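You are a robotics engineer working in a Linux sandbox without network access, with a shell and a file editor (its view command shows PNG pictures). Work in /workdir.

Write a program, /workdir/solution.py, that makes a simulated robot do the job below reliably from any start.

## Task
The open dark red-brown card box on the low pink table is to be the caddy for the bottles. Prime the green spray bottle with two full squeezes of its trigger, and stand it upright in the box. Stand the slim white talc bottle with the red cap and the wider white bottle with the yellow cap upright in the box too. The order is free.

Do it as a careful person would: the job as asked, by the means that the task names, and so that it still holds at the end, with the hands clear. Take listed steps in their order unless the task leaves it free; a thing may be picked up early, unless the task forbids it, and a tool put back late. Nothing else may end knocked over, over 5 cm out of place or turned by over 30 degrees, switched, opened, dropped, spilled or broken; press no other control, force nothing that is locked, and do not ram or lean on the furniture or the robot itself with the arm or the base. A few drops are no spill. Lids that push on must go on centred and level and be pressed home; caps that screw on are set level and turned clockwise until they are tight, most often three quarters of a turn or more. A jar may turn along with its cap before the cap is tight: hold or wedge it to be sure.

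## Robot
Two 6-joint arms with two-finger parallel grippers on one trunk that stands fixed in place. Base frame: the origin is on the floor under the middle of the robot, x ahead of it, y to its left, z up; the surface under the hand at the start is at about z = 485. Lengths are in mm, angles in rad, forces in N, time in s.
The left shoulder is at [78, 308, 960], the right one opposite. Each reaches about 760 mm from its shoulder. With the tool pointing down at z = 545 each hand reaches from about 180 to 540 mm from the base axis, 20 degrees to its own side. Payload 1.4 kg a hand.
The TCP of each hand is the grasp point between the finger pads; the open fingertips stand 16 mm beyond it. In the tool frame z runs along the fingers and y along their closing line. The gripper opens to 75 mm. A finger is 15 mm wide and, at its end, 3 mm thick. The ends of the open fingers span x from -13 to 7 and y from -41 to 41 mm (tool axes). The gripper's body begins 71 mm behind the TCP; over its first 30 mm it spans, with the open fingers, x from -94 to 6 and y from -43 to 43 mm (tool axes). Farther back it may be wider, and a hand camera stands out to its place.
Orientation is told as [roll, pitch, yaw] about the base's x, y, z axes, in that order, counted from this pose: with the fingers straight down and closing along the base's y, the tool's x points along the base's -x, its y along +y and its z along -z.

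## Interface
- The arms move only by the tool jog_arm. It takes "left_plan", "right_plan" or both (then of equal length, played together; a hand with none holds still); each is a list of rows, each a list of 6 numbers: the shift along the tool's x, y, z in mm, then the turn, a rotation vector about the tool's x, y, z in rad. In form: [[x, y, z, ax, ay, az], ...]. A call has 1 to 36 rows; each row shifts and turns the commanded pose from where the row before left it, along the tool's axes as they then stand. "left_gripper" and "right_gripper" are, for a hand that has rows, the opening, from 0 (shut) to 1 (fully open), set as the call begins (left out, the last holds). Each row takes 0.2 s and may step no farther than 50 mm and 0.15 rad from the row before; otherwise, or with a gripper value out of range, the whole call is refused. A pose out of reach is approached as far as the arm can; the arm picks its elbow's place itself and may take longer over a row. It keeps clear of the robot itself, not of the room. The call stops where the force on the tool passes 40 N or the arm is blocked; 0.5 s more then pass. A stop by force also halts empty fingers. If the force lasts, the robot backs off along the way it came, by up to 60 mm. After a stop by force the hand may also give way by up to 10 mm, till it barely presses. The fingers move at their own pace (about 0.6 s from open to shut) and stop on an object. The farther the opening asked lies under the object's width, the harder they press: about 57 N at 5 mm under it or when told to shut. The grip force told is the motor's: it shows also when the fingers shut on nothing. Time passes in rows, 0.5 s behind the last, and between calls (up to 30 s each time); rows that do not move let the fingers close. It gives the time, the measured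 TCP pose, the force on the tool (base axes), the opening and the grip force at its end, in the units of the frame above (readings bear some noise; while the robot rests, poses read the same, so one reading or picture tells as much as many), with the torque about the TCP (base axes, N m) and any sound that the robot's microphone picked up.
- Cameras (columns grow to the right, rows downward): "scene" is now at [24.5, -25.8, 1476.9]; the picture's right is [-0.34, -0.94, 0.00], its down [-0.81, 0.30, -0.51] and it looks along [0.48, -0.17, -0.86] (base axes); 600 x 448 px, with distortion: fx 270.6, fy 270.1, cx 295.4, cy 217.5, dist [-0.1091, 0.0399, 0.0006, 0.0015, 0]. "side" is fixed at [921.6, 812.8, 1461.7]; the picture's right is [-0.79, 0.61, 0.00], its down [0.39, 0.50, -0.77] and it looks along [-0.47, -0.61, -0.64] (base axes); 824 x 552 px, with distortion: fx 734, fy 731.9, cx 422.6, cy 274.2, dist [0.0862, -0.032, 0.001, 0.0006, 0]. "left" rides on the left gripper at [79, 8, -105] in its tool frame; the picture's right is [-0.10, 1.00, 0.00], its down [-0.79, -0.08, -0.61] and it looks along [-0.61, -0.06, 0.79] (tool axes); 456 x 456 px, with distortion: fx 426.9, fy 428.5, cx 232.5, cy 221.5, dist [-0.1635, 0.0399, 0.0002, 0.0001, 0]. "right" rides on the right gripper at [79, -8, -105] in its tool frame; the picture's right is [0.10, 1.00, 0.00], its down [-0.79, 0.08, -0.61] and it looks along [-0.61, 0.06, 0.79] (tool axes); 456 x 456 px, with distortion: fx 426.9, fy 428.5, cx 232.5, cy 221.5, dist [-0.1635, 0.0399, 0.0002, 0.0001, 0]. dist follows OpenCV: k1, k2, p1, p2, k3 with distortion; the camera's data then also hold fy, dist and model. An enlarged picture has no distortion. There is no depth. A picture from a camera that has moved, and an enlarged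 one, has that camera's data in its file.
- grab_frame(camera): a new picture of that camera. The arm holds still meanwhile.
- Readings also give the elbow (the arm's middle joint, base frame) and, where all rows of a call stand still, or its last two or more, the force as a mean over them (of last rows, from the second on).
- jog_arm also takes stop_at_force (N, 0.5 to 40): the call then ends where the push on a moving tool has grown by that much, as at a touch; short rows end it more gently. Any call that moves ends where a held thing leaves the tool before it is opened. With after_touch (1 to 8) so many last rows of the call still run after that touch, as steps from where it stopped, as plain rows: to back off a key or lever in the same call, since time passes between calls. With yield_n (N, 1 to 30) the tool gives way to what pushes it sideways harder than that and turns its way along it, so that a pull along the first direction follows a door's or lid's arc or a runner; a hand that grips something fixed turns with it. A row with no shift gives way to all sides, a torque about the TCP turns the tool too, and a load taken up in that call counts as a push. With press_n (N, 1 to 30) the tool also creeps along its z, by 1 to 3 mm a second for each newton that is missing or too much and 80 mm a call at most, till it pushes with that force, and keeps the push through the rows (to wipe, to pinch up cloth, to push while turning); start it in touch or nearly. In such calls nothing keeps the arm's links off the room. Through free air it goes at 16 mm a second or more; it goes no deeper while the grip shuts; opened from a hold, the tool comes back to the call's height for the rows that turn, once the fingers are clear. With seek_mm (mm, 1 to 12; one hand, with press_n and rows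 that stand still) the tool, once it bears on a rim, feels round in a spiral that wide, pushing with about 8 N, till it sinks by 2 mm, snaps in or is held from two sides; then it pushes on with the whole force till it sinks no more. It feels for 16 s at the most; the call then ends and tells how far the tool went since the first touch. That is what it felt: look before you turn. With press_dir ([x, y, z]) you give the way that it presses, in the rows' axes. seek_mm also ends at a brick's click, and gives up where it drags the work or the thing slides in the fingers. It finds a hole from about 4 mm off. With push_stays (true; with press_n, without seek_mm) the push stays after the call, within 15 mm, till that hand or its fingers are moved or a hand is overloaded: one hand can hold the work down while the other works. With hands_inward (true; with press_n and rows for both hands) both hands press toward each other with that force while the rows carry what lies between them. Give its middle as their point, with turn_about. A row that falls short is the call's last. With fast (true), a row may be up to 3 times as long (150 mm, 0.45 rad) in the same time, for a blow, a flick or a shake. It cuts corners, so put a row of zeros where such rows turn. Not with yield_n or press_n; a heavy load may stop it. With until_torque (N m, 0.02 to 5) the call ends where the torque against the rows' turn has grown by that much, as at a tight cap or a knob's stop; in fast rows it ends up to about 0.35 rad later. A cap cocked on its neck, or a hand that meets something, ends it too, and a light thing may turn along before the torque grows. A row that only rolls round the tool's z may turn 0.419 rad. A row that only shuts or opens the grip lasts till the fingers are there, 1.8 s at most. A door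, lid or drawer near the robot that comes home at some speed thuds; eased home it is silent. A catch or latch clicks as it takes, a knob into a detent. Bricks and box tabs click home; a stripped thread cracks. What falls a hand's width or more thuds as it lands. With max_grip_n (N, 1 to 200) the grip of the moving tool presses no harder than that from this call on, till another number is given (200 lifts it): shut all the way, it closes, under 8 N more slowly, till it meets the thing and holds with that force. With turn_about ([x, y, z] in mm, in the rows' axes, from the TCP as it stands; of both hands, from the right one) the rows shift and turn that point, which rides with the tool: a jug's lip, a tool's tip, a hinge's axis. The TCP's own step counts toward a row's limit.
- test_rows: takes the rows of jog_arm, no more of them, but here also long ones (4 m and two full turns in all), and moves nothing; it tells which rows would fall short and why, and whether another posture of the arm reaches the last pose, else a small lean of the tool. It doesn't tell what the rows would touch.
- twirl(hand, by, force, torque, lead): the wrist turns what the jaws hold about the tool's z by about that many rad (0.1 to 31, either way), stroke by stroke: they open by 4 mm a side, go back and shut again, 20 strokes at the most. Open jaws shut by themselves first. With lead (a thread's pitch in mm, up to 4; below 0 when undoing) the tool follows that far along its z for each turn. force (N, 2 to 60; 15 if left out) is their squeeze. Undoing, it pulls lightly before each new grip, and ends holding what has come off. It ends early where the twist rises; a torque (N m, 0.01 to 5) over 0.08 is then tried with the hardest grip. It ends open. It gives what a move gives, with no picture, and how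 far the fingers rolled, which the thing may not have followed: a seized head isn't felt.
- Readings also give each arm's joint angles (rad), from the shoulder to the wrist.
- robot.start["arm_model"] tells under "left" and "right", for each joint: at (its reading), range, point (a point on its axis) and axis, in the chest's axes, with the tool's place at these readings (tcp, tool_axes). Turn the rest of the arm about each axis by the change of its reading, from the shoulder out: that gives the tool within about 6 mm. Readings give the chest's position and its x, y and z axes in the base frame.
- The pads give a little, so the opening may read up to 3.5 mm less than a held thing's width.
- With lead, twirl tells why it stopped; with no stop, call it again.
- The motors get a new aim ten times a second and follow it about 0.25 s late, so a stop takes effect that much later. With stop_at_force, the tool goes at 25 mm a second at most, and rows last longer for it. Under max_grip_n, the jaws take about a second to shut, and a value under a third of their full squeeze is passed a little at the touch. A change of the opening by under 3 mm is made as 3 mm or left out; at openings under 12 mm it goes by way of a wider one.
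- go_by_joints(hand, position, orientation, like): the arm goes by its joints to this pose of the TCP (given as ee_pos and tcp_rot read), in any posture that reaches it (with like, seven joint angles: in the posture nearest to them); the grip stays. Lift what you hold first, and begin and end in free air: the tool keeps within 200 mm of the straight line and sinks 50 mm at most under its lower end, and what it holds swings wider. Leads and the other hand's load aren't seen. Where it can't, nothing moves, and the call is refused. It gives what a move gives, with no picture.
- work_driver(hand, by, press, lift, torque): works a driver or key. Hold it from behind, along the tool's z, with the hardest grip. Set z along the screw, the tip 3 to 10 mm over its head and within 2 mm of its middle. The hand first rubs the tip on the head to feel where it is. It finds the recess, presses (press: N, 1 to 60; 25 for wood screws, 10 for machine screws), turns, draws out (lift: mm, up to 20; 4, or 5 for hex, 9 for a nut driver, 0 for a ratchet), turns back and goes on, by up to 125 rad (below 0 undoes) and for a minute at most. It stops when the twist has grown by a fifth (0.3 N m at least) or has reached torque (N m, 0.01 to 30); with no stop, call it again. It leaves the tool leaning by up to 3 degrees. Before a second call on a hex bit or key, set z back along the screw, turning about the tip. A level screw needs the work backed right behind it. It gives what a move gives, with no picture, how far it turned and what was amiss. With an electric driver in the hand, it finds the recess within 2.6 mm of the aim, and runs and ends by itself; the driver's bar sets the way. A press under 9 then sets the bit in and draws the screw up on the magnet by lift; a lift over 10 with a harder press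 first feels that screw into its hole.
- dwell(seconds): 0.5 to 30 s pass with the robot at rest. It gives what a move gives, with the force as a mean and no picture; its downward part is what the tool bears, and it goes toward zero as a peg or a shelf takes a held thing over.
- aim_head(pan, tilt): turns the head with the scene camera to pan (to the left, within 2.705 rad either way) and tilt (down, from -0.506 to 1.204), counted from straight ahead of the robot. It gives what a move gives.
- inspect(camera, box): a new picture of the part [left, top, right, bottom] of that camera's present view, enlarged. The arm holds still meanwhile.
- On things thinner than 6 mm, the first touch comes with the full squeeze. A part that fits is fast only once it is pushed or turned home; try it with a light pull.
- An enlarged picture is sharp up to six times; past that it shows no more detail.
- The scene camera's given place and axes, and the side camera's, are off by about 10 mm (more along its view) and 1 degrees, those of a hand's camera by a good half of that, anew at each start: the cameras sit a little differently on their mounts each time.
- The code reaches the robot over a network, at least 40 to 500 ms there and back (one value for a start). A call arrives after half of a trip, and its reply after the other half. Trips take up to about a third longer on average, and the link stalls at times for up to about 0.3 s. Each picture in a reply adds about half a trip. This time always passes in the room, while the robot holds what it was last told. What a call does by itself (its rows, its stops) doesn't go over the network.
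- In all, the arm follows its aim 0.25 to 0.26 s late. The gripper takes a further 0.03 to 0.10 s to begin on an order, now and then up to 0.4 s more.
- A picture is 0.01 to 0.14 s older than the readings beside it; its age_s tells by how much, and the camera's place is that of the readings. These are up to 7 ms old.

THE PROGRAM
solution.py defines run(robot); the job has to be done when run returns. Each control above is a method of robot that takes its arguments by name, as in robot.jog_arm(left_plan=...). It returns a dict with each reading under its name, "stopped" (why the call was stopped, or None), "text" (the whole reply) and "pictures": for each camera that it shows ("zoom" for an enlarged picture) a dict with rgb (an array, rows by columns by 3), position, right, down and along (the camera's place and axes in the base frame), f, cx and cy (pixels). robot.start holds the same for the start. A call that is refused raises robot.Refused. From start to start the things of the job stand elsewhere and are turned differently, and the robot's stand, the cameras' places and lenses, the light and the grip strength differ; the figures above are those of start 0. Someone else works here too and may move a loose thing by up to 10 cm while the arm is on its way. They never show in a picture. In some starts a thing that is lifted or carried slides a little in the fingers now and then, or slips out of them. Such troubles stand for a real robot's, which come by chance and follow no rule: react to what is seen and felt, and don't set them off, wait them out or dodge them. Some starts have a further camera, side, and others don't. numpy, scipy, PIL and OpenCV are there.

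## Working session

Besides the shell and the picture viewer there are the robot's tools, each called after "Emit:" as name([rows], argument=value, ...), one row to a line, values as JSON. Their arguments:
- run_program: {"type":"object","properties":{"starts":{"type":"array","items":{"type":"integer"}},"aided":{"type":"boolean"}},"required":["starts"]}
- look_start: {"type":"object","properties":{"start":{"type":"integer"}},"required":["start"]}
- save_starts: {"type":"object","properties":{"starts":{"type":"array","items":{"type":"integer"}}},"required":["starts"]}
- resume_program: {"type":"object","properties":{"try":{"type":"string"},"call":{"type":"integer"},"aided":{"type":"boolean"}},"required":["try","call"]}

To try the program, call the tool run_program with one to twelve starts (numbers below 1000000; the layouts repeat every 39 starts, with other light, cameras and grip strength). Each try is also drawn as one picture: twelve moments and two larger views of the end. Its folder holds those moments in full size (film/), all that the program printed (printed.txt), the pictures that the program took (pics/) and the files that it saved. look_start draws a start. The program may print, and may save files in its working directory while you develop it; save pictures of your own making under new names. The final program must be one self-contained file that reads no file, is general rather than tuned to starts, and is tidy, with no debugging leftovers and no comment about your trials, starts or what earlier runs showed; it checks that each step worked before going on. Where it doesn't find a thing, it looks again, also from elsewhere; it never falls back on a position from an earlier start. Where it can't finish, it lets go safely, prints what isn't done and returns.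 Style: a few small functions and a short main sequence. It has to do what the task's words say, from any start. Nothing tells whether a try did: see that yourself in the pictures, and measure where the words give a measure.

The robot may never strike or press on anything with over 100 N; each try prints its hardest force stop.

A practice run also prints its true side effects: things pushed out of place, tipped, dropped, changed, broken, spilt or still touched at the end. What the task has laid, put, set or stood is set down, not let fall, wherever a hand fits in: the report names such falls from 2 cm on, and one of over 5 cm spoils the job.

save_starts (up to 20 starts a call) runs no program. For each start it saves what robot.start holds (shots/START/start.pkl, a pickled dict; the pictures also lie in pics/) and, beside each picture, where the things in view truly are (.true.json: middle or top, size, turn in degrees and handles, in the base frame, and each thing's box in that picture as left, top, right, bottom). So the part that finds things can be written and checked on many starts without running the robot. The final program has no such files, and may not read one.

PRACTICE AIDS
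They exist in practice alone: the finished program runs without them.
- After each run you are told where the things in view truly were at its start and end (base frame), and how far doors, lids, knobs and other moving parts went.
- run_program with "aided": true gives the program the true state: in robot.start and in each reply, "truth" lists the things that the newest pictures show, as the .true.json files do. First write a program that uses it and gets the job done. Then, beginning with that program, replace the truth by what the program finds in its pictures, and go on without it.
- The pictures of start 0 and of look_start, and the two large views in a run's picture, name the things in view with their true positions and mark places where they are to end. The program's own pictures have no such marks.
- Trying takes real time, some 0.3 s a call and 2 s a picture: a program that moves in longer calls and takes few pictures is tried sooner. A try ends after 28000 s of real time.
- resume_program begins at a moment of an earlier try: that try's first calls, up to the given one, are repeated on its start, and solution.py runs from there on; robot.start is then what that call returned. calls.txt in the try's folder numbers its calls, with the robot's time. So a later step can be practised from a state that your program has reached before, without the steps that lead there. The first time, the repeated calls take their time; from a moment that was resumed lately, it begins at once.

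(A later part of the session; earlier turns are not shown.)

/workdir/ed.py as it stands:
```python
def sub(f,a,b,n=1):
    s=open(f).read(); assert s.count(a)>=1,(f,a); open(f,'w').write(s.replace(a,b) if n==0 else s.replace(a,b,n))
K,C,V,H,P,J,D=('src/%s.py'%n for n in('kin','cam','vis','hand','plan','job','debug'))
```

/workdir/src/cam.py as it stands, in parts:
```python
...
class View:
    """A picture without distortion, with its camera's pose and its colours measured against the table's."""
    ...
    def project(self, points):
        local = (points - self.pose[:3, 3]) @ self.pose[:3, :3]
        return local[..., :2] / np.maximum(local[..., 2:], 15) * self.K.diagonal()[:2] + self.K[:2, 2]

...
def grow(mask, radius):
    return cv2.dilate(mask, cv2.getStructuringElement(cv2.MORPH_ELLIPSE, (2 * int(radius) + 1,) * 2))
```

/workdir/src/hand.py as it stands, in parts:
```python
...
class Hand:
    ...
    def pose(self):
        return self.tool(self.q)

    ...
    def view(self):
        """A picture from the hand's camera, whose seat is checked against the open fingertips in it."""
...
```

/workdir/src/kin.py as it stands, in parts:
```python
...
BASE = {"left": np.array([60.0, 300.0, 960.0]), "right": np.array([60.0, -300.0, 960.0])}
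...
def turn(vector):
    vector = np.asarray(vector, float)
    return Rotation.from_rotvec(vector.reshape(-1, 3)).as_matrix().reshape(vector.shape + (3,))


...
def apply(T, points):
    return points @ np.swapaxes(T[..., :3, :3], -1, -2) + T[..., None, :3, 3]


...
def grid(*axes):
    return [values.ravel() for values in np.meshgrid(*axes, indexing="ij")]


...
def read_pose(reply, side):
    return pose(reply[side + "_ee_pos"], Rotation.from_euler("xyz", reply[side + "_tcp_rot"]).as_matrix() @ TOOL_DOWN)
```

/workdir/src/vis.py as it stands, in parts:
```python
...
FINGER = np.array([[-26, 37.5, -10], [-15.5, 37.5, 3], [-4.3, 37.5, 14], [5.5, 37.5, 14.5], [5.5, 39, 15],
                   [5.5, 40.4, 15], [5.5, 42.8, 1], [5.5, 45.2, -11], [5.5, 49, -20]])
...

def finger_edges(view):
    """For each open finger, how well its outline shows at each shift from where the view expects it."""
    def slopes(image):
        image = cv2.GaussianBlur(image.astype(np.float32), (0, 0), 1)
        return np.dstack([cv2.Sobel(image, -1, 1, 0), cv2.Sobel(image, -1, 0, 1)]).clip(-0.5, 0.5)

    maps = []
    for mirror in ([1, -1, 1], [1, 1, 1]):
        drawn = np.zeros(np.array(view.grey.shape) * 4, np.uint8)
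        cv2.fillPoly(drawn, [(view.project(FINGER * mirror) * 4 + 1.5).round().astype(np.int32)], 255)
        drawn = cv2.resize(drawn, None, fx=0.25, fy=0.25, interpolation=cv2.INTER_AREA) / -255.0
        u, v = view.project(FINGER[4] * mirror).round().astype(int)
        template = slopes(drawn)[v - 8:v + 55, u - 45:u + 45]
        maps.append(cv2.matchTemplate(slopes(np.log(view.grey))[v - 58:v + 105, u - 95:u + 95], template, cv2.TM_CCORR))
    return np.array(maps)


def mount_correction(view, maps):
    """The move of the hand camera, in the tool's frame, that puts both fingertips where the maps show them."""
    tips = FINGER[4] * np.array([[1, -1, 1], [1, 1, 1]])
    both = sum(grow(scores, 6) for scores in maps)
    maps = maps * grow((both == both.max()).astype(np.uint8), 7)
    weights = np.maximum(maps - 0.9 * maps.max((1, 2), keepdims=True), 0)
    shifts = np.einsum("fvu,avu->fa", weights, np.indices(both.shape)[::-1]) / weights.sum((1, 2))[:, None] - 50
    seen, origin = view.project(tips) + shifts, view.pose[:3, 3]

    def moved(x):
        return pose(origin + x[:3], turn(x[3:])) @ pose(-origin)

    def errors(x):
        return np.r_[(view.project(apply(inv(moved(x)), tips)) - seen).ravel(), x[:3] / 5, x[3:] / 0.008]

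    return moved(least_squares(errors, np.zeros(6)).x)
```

```bash
cd /workdir; cp src/vis.py old/vis_e.py; python - <<'EOF'
from ed import *
s=open(V).read()
a=s.index("def mount_correction(")
s=s[:a]+'''def finger_shifts(maps):
    """The two fingers' shifts, which differ little, that the maps bear out best."""
    maps, best = maps / np.abs(maps).max(), []
    for wider, askew in zip(*grid(np.arange(-32, 33, 2), np.arange(-14, 15, 2))):
        _, score, _, (u, v) = cv2.minMaxLoc(maps[0] + np.roll(maps[1], (-askew, -wider), (0, 1)))
        best.append((score - 0.03 * ((wider / 12) ** 2 + (askew / 5) ** 2), [(u, v), (u + wider, v + askew)]))
    places = np.indices(maps.shape[1:])[::-1]
    near = np.abs(places - np.reshape(max(best)[1], (2, 2, 1, 1))).max(1) <= 4
    weights = near * np.exp(25 * maps.astype(float)) + 1e-12
    return np.einsum("fvu,avu->fa", weights, places) / weights.sum((1, 2))[:, None] - 50


def mount_correction(view, maps):
    """The move of the hand camera, in the tool's frame, that puts both fingertips where the maps show them."""
    tips = FINGER[4] * np.array([[1, -1, 1], [1, 1, 1]])
    seen, origin = view.project(tips) + finger_shifts(maps), view.pose[:3, 3]

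    def moved(x):
        return pose(origin + x[:3], turn(x[3:])) @ pose(-origin)

    def errors(x):
        return np.r_[(view.project(apply(inv(moved(x)), tips)) - seen).ravel(), x[:3] / 5, x[3:] / 0.008]

    return moved(least_squares(errors, np.zeros(6)).x)
'''
open(V,'w').write(s)
EOF
cat > t_fin2.py <<'EOF'
exec(''.join(open(f'src/{n}.py').read() for n in('kin','cam','vis','hand','plan')))
import pickle,glob,json,re
from PIL import Image
np.set_printoptions(suppress=True,linewidth=200,precision=1)
S0=pickle.load(open('shots/0/start.pkl','rb'));CAM={s:inv(read_pose(S0,s))@View(S0['pictures'][s]).pose for s in BASE}
def old(maps):
    both = sum(grow(scores, 6) for scores in maps)
    maps = maps * grow((both == both.max()).astype(np.uint8), 7)
    weights = np.maximum(maps - 0.9 * maps.max((1, 2), keepdims=True), 0)
    return np.einsum("fvu,avu->fa", weights, np.indices(both.shape)[::-1]) / weights.sum((1, 2))[:, None] - 50
for d in sorted(glob.glob('runs/01[469]_*')+glob.glob('runs/020*')):
    for side in BASE:
        pics=[]
        for f in sorted(glob.glob(d+'/s*.pkl'),key=lambda f:int(re.findall(r's(\d+).pkl',f)[0])):
            pic,P,n,T0,S,gap,load,hid=pickle.load(open(f,'rb'));k=int(re.findall(r's(\d+).pkl',f)[0])
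            if gap>73 and re.search(r'sight %d %s '%(k,side[0]),open(d+'/log.txt').read()): pics.append(pic)
        if not pics: continue
        p0=json.load(open(d+'/pics/000_%s.json'%side));p0['rgb']=np.array(Image.open(d+'/pics/000_%s.png'%side).convert('RGB'))
        ms=[]
        for p in [p0]+pics[:8]:
            v=View(p);v.pose=CAM[side];ms.append(finger_edges(v))
        fin=finger_shifts(sum(ms));e=lambda x:'%4.1f'%np.abs(x-fin).max()
        print(d[5:].ljust(13),side[0],len(ms),fin.mean(0),fin[1]-fin[0],'new',*[e(finger_shifts(sum(ms[:k]))) for k in(2,3,4)],'old',*[e(old(sum(ms[1:k]))) for k in(2,3,9)])
EOF
python t_fin2.py 2>/dev/null
```

```text
014_start12   l 6 [-9.   6.6] [-13.3   5.6] new  0.1  1.2  1.7 old  3.9  3.3  1.4
014_start12   r 9 [14.4  9.9] [ 9.9 -0.4] new 10.4  3.6  2.2 old 47.6  3.4  0.1
014_start20   l 9 [15.8  6.8] [-1.6 -3.7] new  5.5  1.8  1.9 old  8.0  5.1  0.6
014_start20   r 9 [1.9 1.8] [ 2.8 -1.7] new  1.4  0.4  0.3 old  0.9  1.2  0.2
014_start22   l 9 [ 7.3 30. ] [5.2 1.4] new  0.7  0.8  0.6 old  0.4  3.8  0.1
014_start22   r 9 [ -2.7 -24.6] [2.  1.3] new  0.3  0.4  0.3 old  9.7  0.4  0.1
014_start37   l 5 [12.1 -2.5] [16.3 -0.3] new  1.5  2.0  1.2 old  2.7  2.9  2.4
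014_start37   r 8 [-2.6 -4.1] [-0.7 -1.6] new  0.5  0.2  0.4 old  1.7  0.6  0.2
014_start4    l 9 [ 4.7 -2.3] [ 5.4 -2.9] new  0.7  0.3  0.3 old  6.7  0.6  0.2
014_start4    r 4 [ 6.8 11. ] [-1.9 -1.5] new  0.3  0.0  0.0 old  1.5  0.1  0.1
014_start9    l 6 [ 0.8 22.8] [-2.4 -1.5] new  2.3  2.6  1.1 old  2.4  2.6  0.4
014_start9    r 9 [ 4.6 14.7] [-7.5 -2.7] new  1.3  0.6  0.4 old  1.8  1.1  0.3
016_start10   l 9 [12.9 13. ] [13.5 -4.2] new  7.0  3.8  2.9 old 24.0  4.0  1.2
016_start10   r 5 [-0.2 -4.1] [ 2.5 -1. ] new  1.5  1.2  9.8 old 13.8 12.2  8.8
016_start12   l 9 [-8.9  6.9] [-13.4   5.6] new  1.3  0.4  1.0 old  1.7  2.6  1.6
016_start12   r 9 [13.9 10.8] [11.2 -1. ] new 10.2  2.5  0.9 old 46.2  2.6  0.3
016_start17   l 7 [-17.8  -8.1] [-6.6  4.1] new  1.6  1.3  0.3 old  1.5  3.3  0.3
016_start17   r 9 [ -8.4 -18.1] [-10.7   2.7] new  1.4  0.5  0.4 old  0.7  0.3  0.1
016_start28   l 9 [-5.8 -1. ] [-7.3  5.2] new  0.4  0.7  0.7 old  2.4  0.4  0.6
016_start28   r 5 [ 12.2 -10. ] [2.1 2.3] new  0.6  7.8  0.2 old  9.3  9.3  5.4
016_start31   l 5 [-12.9  18.2] [13.2  4.9] new  1.5  0.4  0.4 old  1.5  0.9  0.8
016_start31   r 9 [ -4.7 -22. ] [5.1 5.7] new  6.5  3.9  1.8 old  4.9  1.3  0.3
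016_start37   l 9 [12.  -3.3] [16.  -0.6] new  0.7  1.1  1.1 old  2.3  2.3  2.2
016_start37   r 9 [-2.7 -3.8] [-0.5 -2.3] new  0.5  0.8  1.1 old  1.7  1.6  0.3
019_start10   l 9 [13.4 10.9] [10.5 -2. ] new  8.0  2.4  1.7 old 23.0  1.6  0.5
019_start10   r 7 [-6.  -1.8] [-7.9  2.8] new 12.6 10.6  7.6 old  9.4  7.6  0.8
019_start28   l 9 [-5.8 -1. ] [-7.7  5.2] new  0.5  0.7  0.8 old  2.0  0.4  0.4
019_start28   r 9 [  7.2 -12.7] [ -3.2 -10.2] new  9.2  6.3  2.4 old  3.0  3.3  1.9
019_start29   l 9 [-3.5  9.5] [10.7  1.7] new  1.0  0.4  0.2 old  0.6  0.7  0.2
019_start29   r 3 [-6.7 10.8] [-2.9  2.6] new  4.9  0.0  0.0 old  1.8  3.1  3.1
019_start34   l 7 [ 0.3 -4.4] [-5.1  1.4] new  0.2  1.5  1.1 old  0.1  7.4  0.5
019_start34   r 9 [-14.5  -6.7] [-2.4  5.1] new  3.2  1.1  0.3 old  1.8  0.9  0.5
019_start7    l 9 [-7.6 -1. ] [16.6  1.6] new  2.1  1.4  1.4 old  2.2  6.1  2.8
019_start7    r 9 [ 7.8 18.2] [-13.7  -8.3] new  8.7  1.5  1.3 old 15.8 13.2  2.3
020_start100  l 9 [ -7.4 -15.3] [-1.   7.1] new  0.6  1.6  9.4 old  0.9  2.4  2.0
020_start100  r 9 [-7.4 14.6] [4.1 1.1] new  0.7  1.0  0.5 old 10.5  0.8  0.2
020_start101  l 2 [-14.8  -2.8] [8.2 3.9] new  0.0  0.0  0.0 old  2.3  2.3  2.3
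020_start101  r 2 [-2.2  0.6] [27.5  3.6] new  0.0  0.0  0.0 old 14.9 14.9 14.9
020_start102  l 6 [2.4 5.2] [-13.7   5.8] new  5.6  4.6  2.0 old  3.9  3.0  4.8
020_start102  r 9 [-1.1  8.9] [-9.8 -3.9] new 10.2  6.1  2.6 old  7.7  1.1  0.4
020_start103  l 9 [-16.1   6.9] [-13.8   7.3] new  6.5  1.5  1.1 old  6.3  4.4  2.3
020_start103  r 9 [-6.5 -0.3] [10.4  3.2] new  5.4  3.7  1.5 old 15.9  3.5  0.2
020_start104  l 9 [-9.3  2.2] [4.3 2.4] new  1.2  0.2  0.4 old 17.0  3.7  1.5
020_start104  r 3 [-7.3  4.6] [7.9 2.6] new  3.7  0.0  0.0 old  9.7  3.2  3.2
020_start105  l 9 [4.1 6.4] [ 6.3 -1.2] new  0.5  0.8  2.0 old  1.7  1.8  0.4
020_start105  r 9 [-20.4  10. ] [-13.4   5.1] new  5.2  2.2  2.1 old  2.6  1.2  1.8
020_start106  l 9 [-14.  -22.5] [7.9 1.8] new  0.2  0.2  0.2 old  0.4  0.2  0.1
020_start106  r 3 [  1.  -18.2] [-14.6  -3.8] new  0.5  0.0  0.0 old  4.7  1.1  1.1
020_start107  l 5 [  2.3 -19. ] [31.2 -3.8] new  1.1  0.8  0.3 old 43.9 44.6 44.5
020_start107  r 3 [-14.6 -16.5] [20.1 11. ] new  1.8  0.0  0.0 old 11.4 23.1 23.1
```

```bash
cd /workdir; cat > t_fin3.py <<'EOF'
exec(open('t_fin2.py').read().split('for d in sorted')[0])
ims=[]
for d,side,k in (('020_start107','left',3),('020_start107','right',2),('019_start10','right',2),('019_start10','right',7),('020_start100','left',4),('014_start12','right',2),('020_start102','right',2),('019_start28','right',2)):
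        d='runs/'+d;pics=[]
        for f in sorted(glob.glob(d+'/s*.pkl'),key=lambda f:int(re.findall(r's(\d+).pkl',f)[0])):
            pic,P,n,T0,S,gap,load,hid=pickle.load(open(f,'rb'));i=int(re.findall(r's(\d+).pkl',f)[0])
            if gap>73 and re.search(r'sight %d %s '%(i,side[0]),open(d+'/log.txt').read()): pics.append(pic)
        p0=json.load(open(d+'/pics/000_%s.json'%side));p0['rgb']=np.array(Image.open(d+'/pics/000_%s.png'%side).convert('RGB'))
        ms=[];vs=[]
        for p in ([p0]+pics)[:k]:
            v=View(p);v.pose=CAM[side];ms.append(finger_edges(v));vs.append(v.rgb)
        v.pose=mount_correction(v,sum(ms))@v.pose
        im=(255*(np.mean(vs,0)/255)**.6).astype(np.uint8);im=cv2.resize(im,None,fx=2,fy=2)
        for m in([1,1,1],[1,-1,1]):
            for p in v.project(FINGER*m): cv2.circle(im,tuple((2*p+.5).round().astype(int).tolist()),2,(0,255,255),-1)
        ims.append(im[220:600])
Image.fromarray(np.vstack([np.hstack(ims[i:i+2]) for i in(0,2,4,6)])).save('pics/z.png')
EOF
python t_fin3.py
```

```text
(no output)
```

View /workdir/pics/z.png

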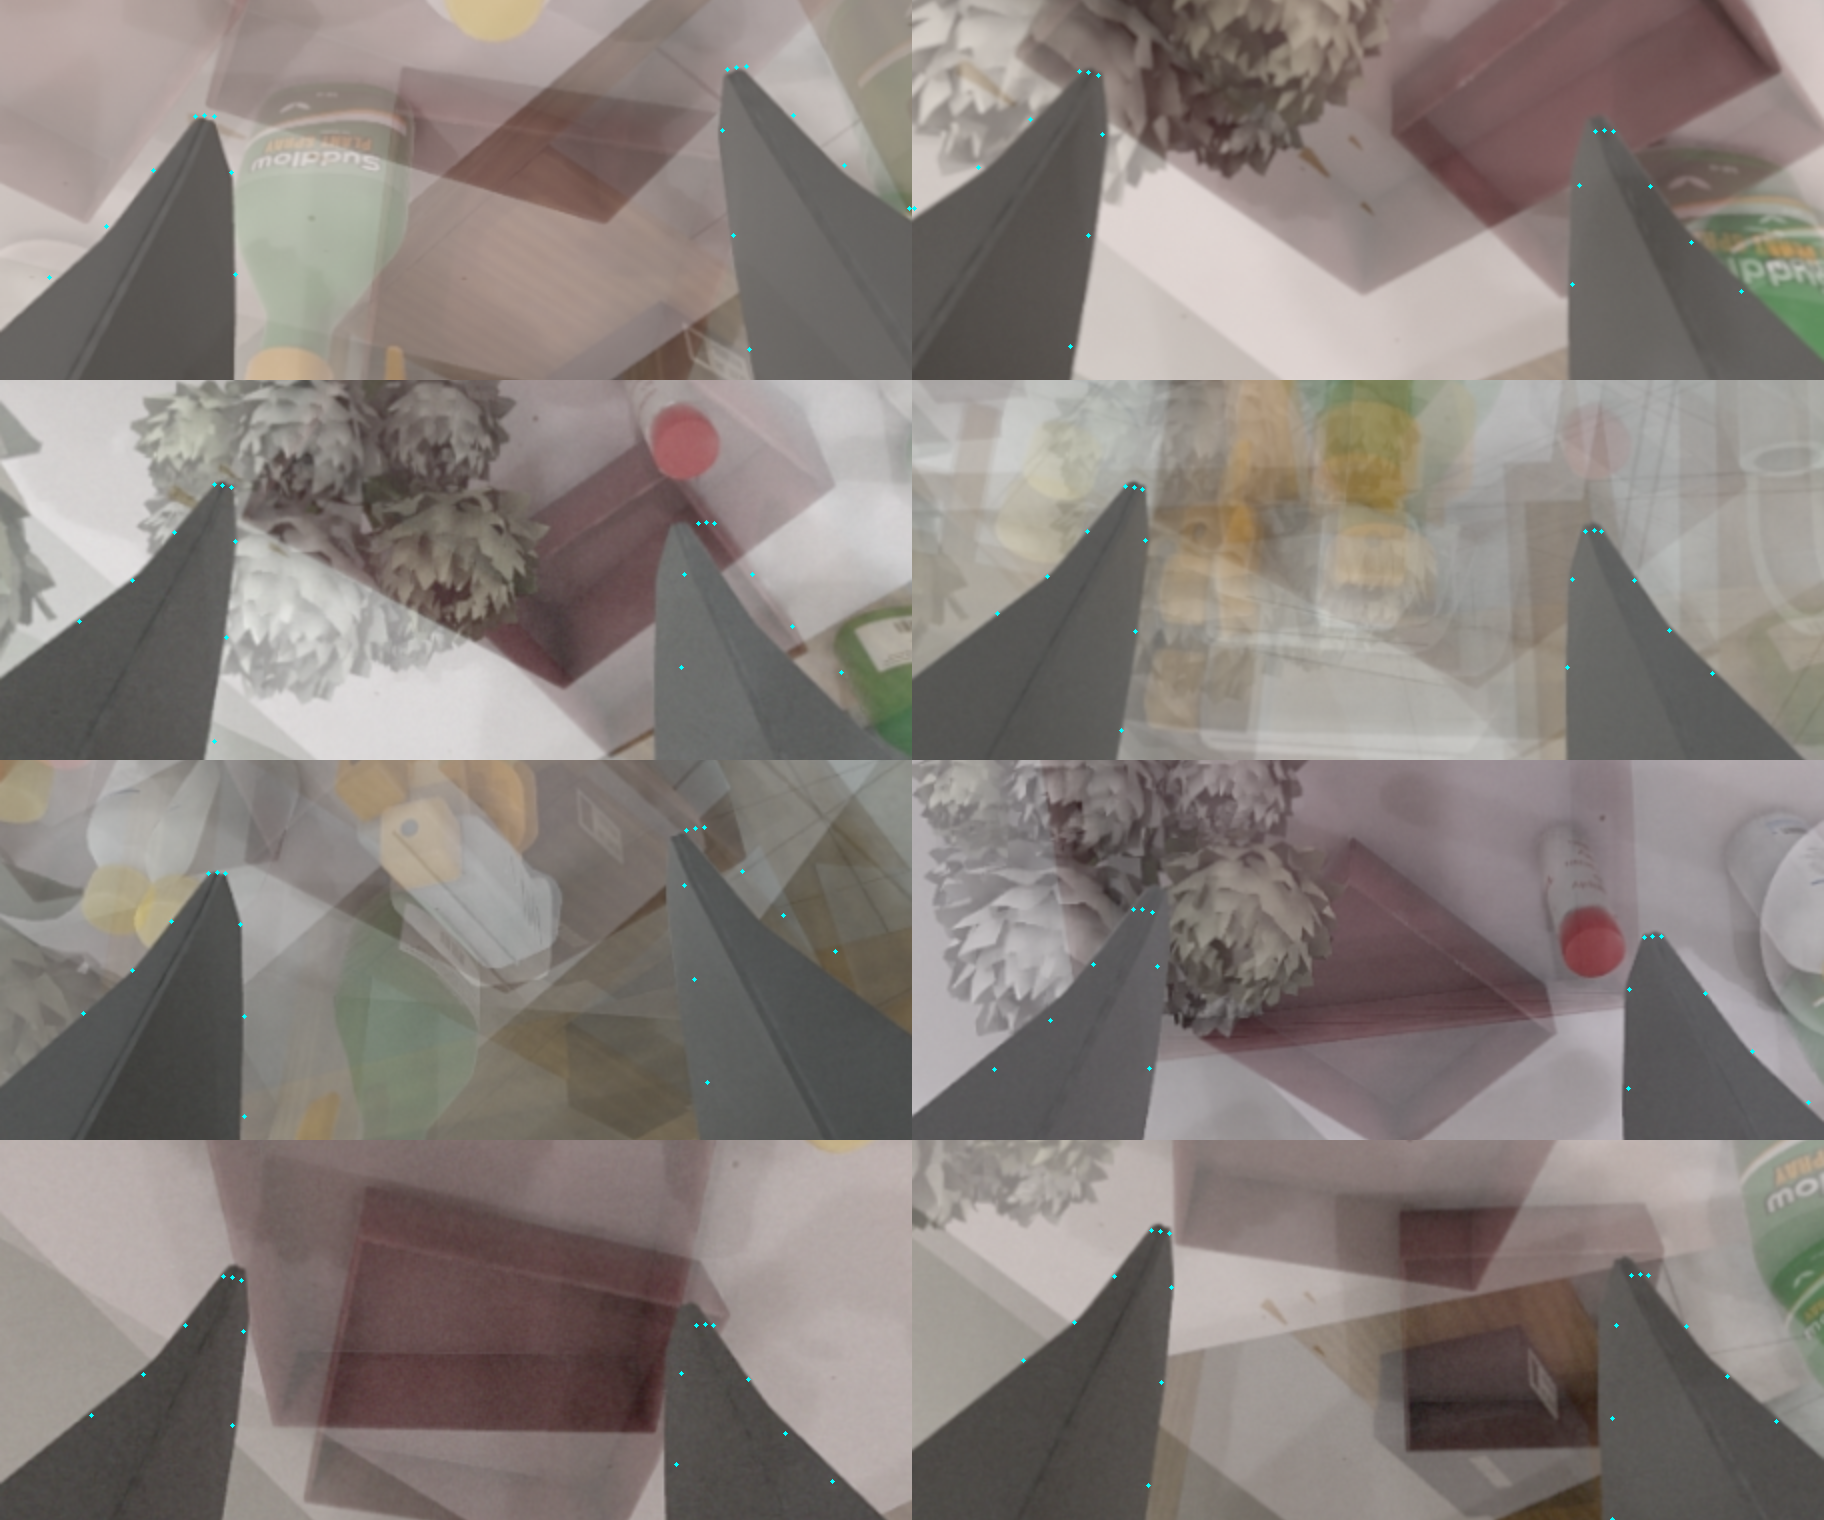

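```bash
cd /workdir; python - <<'EOF'
from ed import *
s=open(V).read()
a=s.index("def finger_edges(");b=s.index("def finger_shifts(")
s=s[:a]+'''def edge_directions(image):
    """For each pixel, twice the angle of the edge there as a vector, which is no longer than 1 for a clear edge."""
    across, down = (np.atleast_3d(cv2.Sobel(image, -1, *order)) for order in ((1, 0), (0, 1)))
    doubled = np.dstack([(across ** 2 - down ** 2).sum(2), (2 * across * down).sum(2)])
    return doubled / (norm(doubled, axis=2, keepdims=True) + 0.25 ** 2)


def finger_edges(view):
    """For each open finger, how well its outline shows at each shift from where the view expects it."""
    maps, seen = [], edge_directions(view.tones)
    for mirror in ([1, -1, 1], [1, 1, 1]):
        drawn = np.zeros(np.array(view.grey.shape) * 4, np.uint8)
        cv2.fillPoly(drawn, [(view.project(FINGER * mirror) * 4 + 1.5).round().astype(np.int32)], 255)
        drawn = cv2.resize(drawn, None, fx=0.25, fy=0.25, interpolation=cv2.INTER_AREA).astype(np.float32) / 1000
        u, v = view.project(FINGER[4] * mirror).round().astype(int)
        template = edge_directions(cv2.GaussianBlur(drawn, (0, 0), 1))[v - 8:v + 55, u - 45:u + 45]
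        maps.append(cv2.matchTemplate(seen[v - 58:v + 105, u - 95:u + 95], template, cv2.TM_CCORR))
    return np.array(maps)


'''+s[b:]
open(V,'w').write(s)
EOF
python t_fin2.py 2>/dev/null | cut -c1-66; python t_fin3.py
```

```text
014_start12   l 6 [-10.    4.4] [-15.5   2.6] new  0.2  0.3  0.1 o
014_start12   r 9 [14.2  8.6] [8.7 0.1] new  0.3  0.2  0.2 old  1.
014_start20   l 9 [15.7  5.9] [-1.7 -2.6] new  0.9  0.7  0.2 old  
014_start20   r 9 [1.9 0.5] [ 1.8 -0.9] new  0.5  0.3  0.2 old  0.
014_start22   l 9 [ 7.2 29.2] [5.1 1.5] new  0.4  0.5  0.4 old  0.
014_start22   r 9 [ -2.6 -25. ] [1.6 1.4] new  0.5  0.4  0.3 old  
014_start37   l 5 [11.1 -4.6] [13.8 -2.4] new  0.3  0.2  0.3 old  
014_start37   r 8 [-2.6 -4.9] [-1.3 -1.3] new  0.4  0.2  0.1 old  
014_start4    l 9 [ 4.3 -3.2] [ 4.3 -3.5] new  0.3  0.3  0.3 old  
014_start4    r 4 [ 6.8 10.4] [-2.1 -1.3] new  0.1  0.1  0.0 old  
014_start9    l 6 [ 0.5 20.5] [-2.3  1.5] new  0.7  0.7  0.1 old  
014_start9    r 9 [ 4.5 14.1] [-7.7 -3.2] new  0.2  0.3  0.2 old  
016_start10   l 9 [12.8  9.4] [ 9.4 -2.9] new  0.4  0.2  0.1 old  
016_start10   r 5 [-6.2 -4. ] [-9.9  0.7] new  0.6  0.3  0.1 old  
016_start12   l 9 [-9.9  4.7] [-15.8   2.9] new  0.3  0.3  0.3 old
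016_start12   r 9 [14.2  8.5] [8.9 0. ] new  0.1  0.0  0.0 old  1.
016_start17   l 7 [-17.9  -9.2] [-7.3  2.8] new  0.3  1.0  0.8 old
016_start17   r 9 [ -8.3 -18.7] [-11.3   2.7] new  0.1  0.1  0.1 o
016_start28   l 9 [-6.3 -2.3] [-8.5  3.9] new  0.1  0.2  0.2 old  
016_start28   r 5 [  8.3 -15.3] [-6.5 -6.3] new  0.1  0.1  0.1 old
016_start31   l 5 [-13.5  16.3] [11.4  2.1] new  0.7  0.4  0.1 old
016_start31   r 9 [ -4.6 -22.9] [4.2 5.3] new  0.3  0.2  0.2 old  
016_start37   l 9 [11.1 -4.7] [13.6 -2.5] new  0.4  0.3  0.4 old  
016_start37   r 9 [-2.5 -5.1] [-1.5 -0.8] new  0.9  0.6  0.5 old  
019_start10   l 9 [12.7  9.4] [ 8.9 -3.1] new  0.3  0.3  0.3 old  
019_start10   r 7 [-6.2 -3.9] [-10.    0.9] new  0.6  0.4  0.3 old
019_start28   l 9 [-6.3 -2.2] [-8.7  4. ] new  0.4  0.3  0.2 old  
019_start28   r 9 [  8.4 -15.1] [-6.6 -5.3] new  0.6  0.6  0.5 old
019_start29   l 9 [-3.6  8.7] [10.   1.5] new  0.7  0.6  0.1 old  
019_start29   r 3 [-7.4  8.3] [-5.1  0.1] new  0.6  0.0  0.0 old  
019_start34   l 7 [ 0.2 -5.1] [-5.5  1. ] new  0.1  0.4  0.2 old  
019_start34   r 9 [-14.3  -7.7] [-3.   4.3] new  0.2  0.2  0.2 old
019_start7    l 9 [-8.1 -2.5] [13.8  0.4] new  0.3  0.4  0.2 old  
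019_start7    r 9 [ 9.1 15.7] [-16.4  -4.3] new  0.3  0.4  0.7 old
020_start100  l 9 [ -9.5 -18.7] [-5.1  2.1] new  0.3  0.2  0.1 old
020_start100  r 9 [-7.3 13.3] [3.3 0.6] new  0.4  0.3  0.2 old  1.
020_start101  l 2 [-15.5  -4.6] [5.8 1.2] new  0.0  0.0  0.0 old  
020_start101  r 2 [-2.3 -0.3] [26.2  3.1] new  0.0  0.0  0.0 old 1
020_start102  l 6 [-0.3  2.5] [-19.3   2.1] new  1.1  1.0  0.4 old
020_start102  r 9 [-0.7  7.3] [-11.4  -2.3] new  0.3  0.2  0.2 old
020_start103  l 9 [-16.3   5.7] [-14.4   6.1] new  0.2  0.2  0.2 o
020_start103  r 9 [-6.7 -1.3] [9.2 2.3] new  0.8  0.2  0.2 old  1.
020_start104  l 9 [-9.6  1. ] [3.1 0.6] new  0.5  0.3  0.1 old  1.
020_start104  r 3 [-7.6  3.2] [6.7 0.3] new  0.3  0.0  0.0 old  1.
020_start105  l 9 [4.2 4.9] [5.5 0.6] new  0.5  0.3  0.7 old  0.2 
020_start105  r 9 [-20.1   8.4] [-15.3   5.4] new  0.5  0.4  0.1 o
020_start106  l 9 [-14.  -23.1] [7.1 1.4] new  0.2  0.4  0.1 old  
020_start106  r 3 [  1.2 -18.5] [-14.8  -2.8] new  0.1  0.0  0.0 o
020_start107  l 5 [  1.1 -20.5] [27.9 -5.6] new  1.0  0.6  0.4 old
020_start107  r 3 [-15.8 -20.9] [13.6  5.3] new  0.1  0.0  0.0 old
```

```bash
cd /workdir && ls && wc -l src/*.py && cat build.sh && cat ed.py
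```

```text
brief.sh
build.sh
dump.py
e.py
ed.py
exp1.py
exp2.py
geo.py
mont.py
old
p0.txt
p1.txt
pics
runs
shots
solution.py
src
start0
t_ask.py
t_col.py
t_det.py
t_err.py
t_f.py
t_f2.py
t_fin.py
t_fin2.py
t_fin3.py
t_fit.py
t_hold.py
t_lee.py
t_load.py
t_loc.py
t_m.py
t_map.py
t_mx.py
t_plan.py
t_rng.py
t_room.py
t_room2.py
t_sc.py
t_x.py
vv.py
   65 src/cam.py
  117 src/debug.py
   13 src/exp.py
  195 src/hand.py
  276 src/job.py
  122 src/kin.py
  233 src/plan.py
  299 src/vis.py
 1320 total
#!/bin/bash
cd /workdir; cat src/kin.py src/cam.py src/vis.py src/hand.py src/plan.py src/job.py > solution.py
[ "$1" = final ] || cat src/debug.py >> solution.py
python -c "import ast;ast.parse(open('solution.py').read())" && wc -l solution.py
def sub(f,a,b,n=1):
    s=open(f).read(); assert s.count(a)>=1,(f,a); open(f,'w').write(s.replace(a,b) if n==0 else s.replace(a,b,n))
K,C,V,H,P,J,D=('src/%s.py'%n for n in('kin','cam','vis','hand','plan','job','debug'))
```

```bash
cd /workdir && cat src/kin.py src/cam.py
```

```text
"""Prime the spray bottle and stand it, the talc bottle and the wide bottle upright in the card box.

The head camera maps the table. Each hand's own camera then guides that hand and teaches it how far its readings
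are off. Grasps, places and paths are chosen among many candidates by their room and the joints' range.
Lengths are in mm, angles in rad; poses are 4 x 4 matrices, a thing's with its origin in the middle of its foot.
"""
from collections import namedtuple
from functools import reduce

import cv2
import numpy as np
from numpy.linalg import inv, norm
from scipy.optimize import least_squares
from scipy.spatial import ConvexHull
from scipy.spatial.transform import Rotation

TABLE = 485.0
UP = np.array([0.0, 0.0, 1.0])
TOOL_DOWN = np.diag([-1.0, 1.0, -1.0])


class Trouble(Exception):
    """A step didn't work out, and the table has to be looked at again."""


def require(condition, complaint):
    if not condition:
        raise Trouble(complaint)


# ---------------------------------------------------------------- poses and the arms' geometry

BASE = {"left": np.array([60.0, 300.0, 960.0]), "right": np.array([60.0, -300.0, 960.0])}
SHOULDER, UPPER, FORE, CRANK, WRIST = 20.0, 264.0, 252.2, 0.2402, 74.0
WRIST_TO_TCP = np.array([44.5, 0.0, 166.0])
LOW = np.array([-2.5, -1.49, 0.5, -1.49, -1.49, -2.01])
HIGH = np.array([2.5, 2.01, 3.0, 1.49, 1.49, 2.01])
SPARE_RANGE = 0.03


def turn(vector):
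    vector = np.asarray(vector, float)
    return Rotation.from_rotvec(vector.reshape(-1, 3)).as_matrix().reshape(vector.shape + (3,))


def about(axis, angle):
    return turn(np.multiply.outer(angle, np.eye(3)["xyz".index(axis)]))


def pose(position=(0, 0, 0), rotation=np.eye(3)):
    position, rotation = np.asarray(position, float), np.asarray(rotation, float)
    T = np.zeros(np.broadcast_shapes(position.shape[:-1], rotation.shape[:-2]) + (4, 4))
    T[..., :3, :3], T[..., :3, 3], T[..., 3, 3] = rotation, position, 1
    return T


def apply(T, points):
    return points @ np.swapaxes(T[..., :3, :3], -1, -2) + T[..., None, :3, 3]


def dot(a, b):
    return (a * b).sum(-1)


def grid(*axes):
    return [values.ravel() for values in np.meshgrid(*axes, indexing="ij")]


def step_between(A, B):
    D = inv(A) @ B
    return np.concatenate([D[..., :3, 3], Rotation.from_matrix(D[..., :3, :3]).as_rotvec()], -1)


def stepped(A, step):
    return A @ pose(step[..., :3], turn(step[..., 3:]))


def apart(A, B):
    """How far two poses differ, a turn counting as what it does at a hand's length."""
    step = step_between(A, B)
    return max(norm(step[:3]), 100 * norm(step[3:]))


def tool_axes(heading, tilt):
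    """Fingers closing level and leaning from straight down toward the heading."""
    return about("z", heading) @ about("y", -tilt) @ TOOL_DOWN


def arm_joints(side, q):
    """Where the elbow and the two wrist joints are."""
    point, points = BASE[side] + about("z", q[..., 0]) @ [SHOULDER, 0, 0], []
    for length, angle in ((UPPER, q[..., 1]), (FORE, q[..., 1:3].sum(-1) - CRANK), (WRIST, q[..., 1:4].sum(-1))):
        point = point + length * np.stack([np.sin(angle) * np.cos(q[..., 0]), np.sin(angle) * np.sin(q[..., 0]),
                                           np.cos(angle)], -1)
        points.append(point)
    return points


def forward(side, q):
    R = about("z", q[..., 0]) @ about("y", q[..., 1:4].sum(-1)) @ about("x", -q[..., 4]) @ about("z", q[..., 5])
    return pose(arm_joints(side, q)[-1] + R @ WRIST_TO_TCP, R)


def inverse(side, T):
    """The joint angles for tool poses; the elbow comes out straight where they are out of reach."""
    x, z = T[..., :3, 0], T[..., :3, 2]
    w = T[..., :3, 3] - T[..., :3, :3] @ WRIST_TO_TCP - BASE[side]
    swing = np.arctan2(w[..., 1], w[..., 0])
    out = np.stack([np.cos(swing), np.sin(swing), 0 * swing], -1)
    pitch = np.arctan2(dot(z, out), z[..., 2]) % (2 * np.pi)
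    r = dot(w, out) - SHOULDER - WRIST * np.sin(pitch)
    h = w[..., 2] - WRIST * np.cos(pitch)
    bend = np.arccos(np.clip((r * r + h * h - UPPER ** 2 - FORE ** 2) / (2 * UPPER * FORE), -1, 1))
    lift = np.arctan2(r, h) - np.arctan2(FORE * np.sin(bend), UPPER + FORE * np.cos(bend))
    unrolled = out * np.cos(pitch)[..., None] - UP * np.sin(pitch)[..., None]
    roll = np.arctan2(dot(x, np.cross(z, unrolled)), dot(x, unrolled))
    yaw = np.arcsin(np.clip(dot(z, np.cross(UP, out)), -1, 1))
    return np.stack([swing, lift, bend + CRANK, pitch - lift - bend - CRANK, yaw, roll], -1)


def read_pose(reply, side):
    return pose(reply[side + "_ee_pos"], Rotation.from_euler("xyz", reply[side + "_tcp_rot"]).as_matrix() @ TOOL_DOWN)


# ---------------------------------------------------------------- pictures

class View:
    """A picture without distortion, with its camera's pose and its colours measured against the table's."""

    def __init__(self, picture):
        self.K = np.array([[picture["f"], 0, picture["cx"]], [0, picture.get("fy", picture["f"]), picture["cy"]], [0, 0, 1]])
        self.rgb = np.ascontiguousarray(picture["rgb"])
        if "dist" in picture:
            self.rgb = cv2.undistort(self.rgb, self.K, np.asarray(picture["dist"], float))
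        axes = np.array([picture["right"], picture["down"], picture["along"]]).T
        self.pose = pose(picture["position"], Rotation.from_matrix(axes).as_matrix())
        image = cv2.GaussianBlur(self.rgb.astype(np.float32), (0, 0), 1.0) + 2
        r, g, b = np.moveaxis(image * 150 / table_colour(image), -1, 0)
        red, blue = np.log(r / g), np.log(b / g)
        tones = np.log(cv2.GaussianBlur(self.rgb.astype(np.float32), (0, 0), 0.8) + 15)
        self.grey, self.tones = g, tones @ np.float32([[0.3, 1.2, 0], [0.5, -1.2, -1], [0.2, 0, 1]])
        self.hidden = np.pad(np.zeros(np.array(g.shape) - 10, np.uint8), 5, constant_values=1)
        self.masks = {name: mask.astype(np.uint8) for name, mask in {
            "red": (red > 0.5) & (r - g > 48) & (blue > -0.25),
            "yellow": (red > -0.2) & (red < 0.26) & (blue < -0.55) & (g > 50),
            "orange": (red > 0.24) & (red < 1.0) & (blue < -0.6) & (r > 85),
            "green": (red < -0.35) & (blue < -0.15) & (g > 15),
            "maroon": (red + blue > 0.17) & (blue > -0.1) & (r - g < 48) & (g < 100),
            "salmon": (red > 0.18) & (red < 0.6) & (blue < -0.06) & (blue > -0.45) & (r > 55),
            "leaf": (red + blue < -0.08) & (red > -0.45) & (red < 0.02) & (blue > -0.6),
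            "white": (np.abs(red) < 0.2) & (np.abs(blue) < 0.25) & (g > 35),
            "pale": (np.abs(red) < 0.15) & (np.abs(blue) < 0.15) & (g > 65),
        }.items()}

    def project(self, points):
        local = (points - self.pose[:3, 3]) @ self.pose[:3, :3]
        return local[..., :2] / np.maximum(local[..., 2:], 15) * self.K.diagonal()[:2] + self.K[:2, 2]

    def ray(self, pixel):
        return self.pose[:3, :3] @ np.linalg.solve(self.K, [pixel[0], pixel[1], 1])

    def at_height(self, pixel, z):
        ray = self.ray(pixel)
        return self.pose[:3, 3] + ray * (z - self.pose[2, 3]) / min(ray[2], -1e-3)

    def depth(self, point):
        return dot(point - self.pose[:3, 3], self.pose[:3, 2])

    def hide(self, *parts):
        """Leave out of account what lies behind these convex parts."""
        for corners in parts:
            self.hidden |= grow(fill(np.zeros_like(self.hidden), self, corners), 7)


def table_colour(image):
    """The pinkest of the picture's bright, nearly grey colours."""
    pixels = image[::4, ::4].reshape(-1, 3)
    red, blue = np.log(pixels[:, ::2] / pixels[:, 1:2]).T
    pale = (pixels[:, 1] > 0.6 * np.percentile(pixels[:, 1], 90)) & (np.abs(red) < 0.3) & (np.abs(blue) < 0.25)
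    if pale.sum() < 100:
        return np.array([155.0, 143.0, 143.0])
    pink = (red + blue)[pale]
    return np.median(pixels[pale][pink >= np.percentile(pink, 65)], 0)


def grow(mask, radius):
    return cv2.dilate(mask, cv2.getStructuringElement(cv2.MORPH_ELLIPSE, (2 * int(radius) + 1,) * 2))
```

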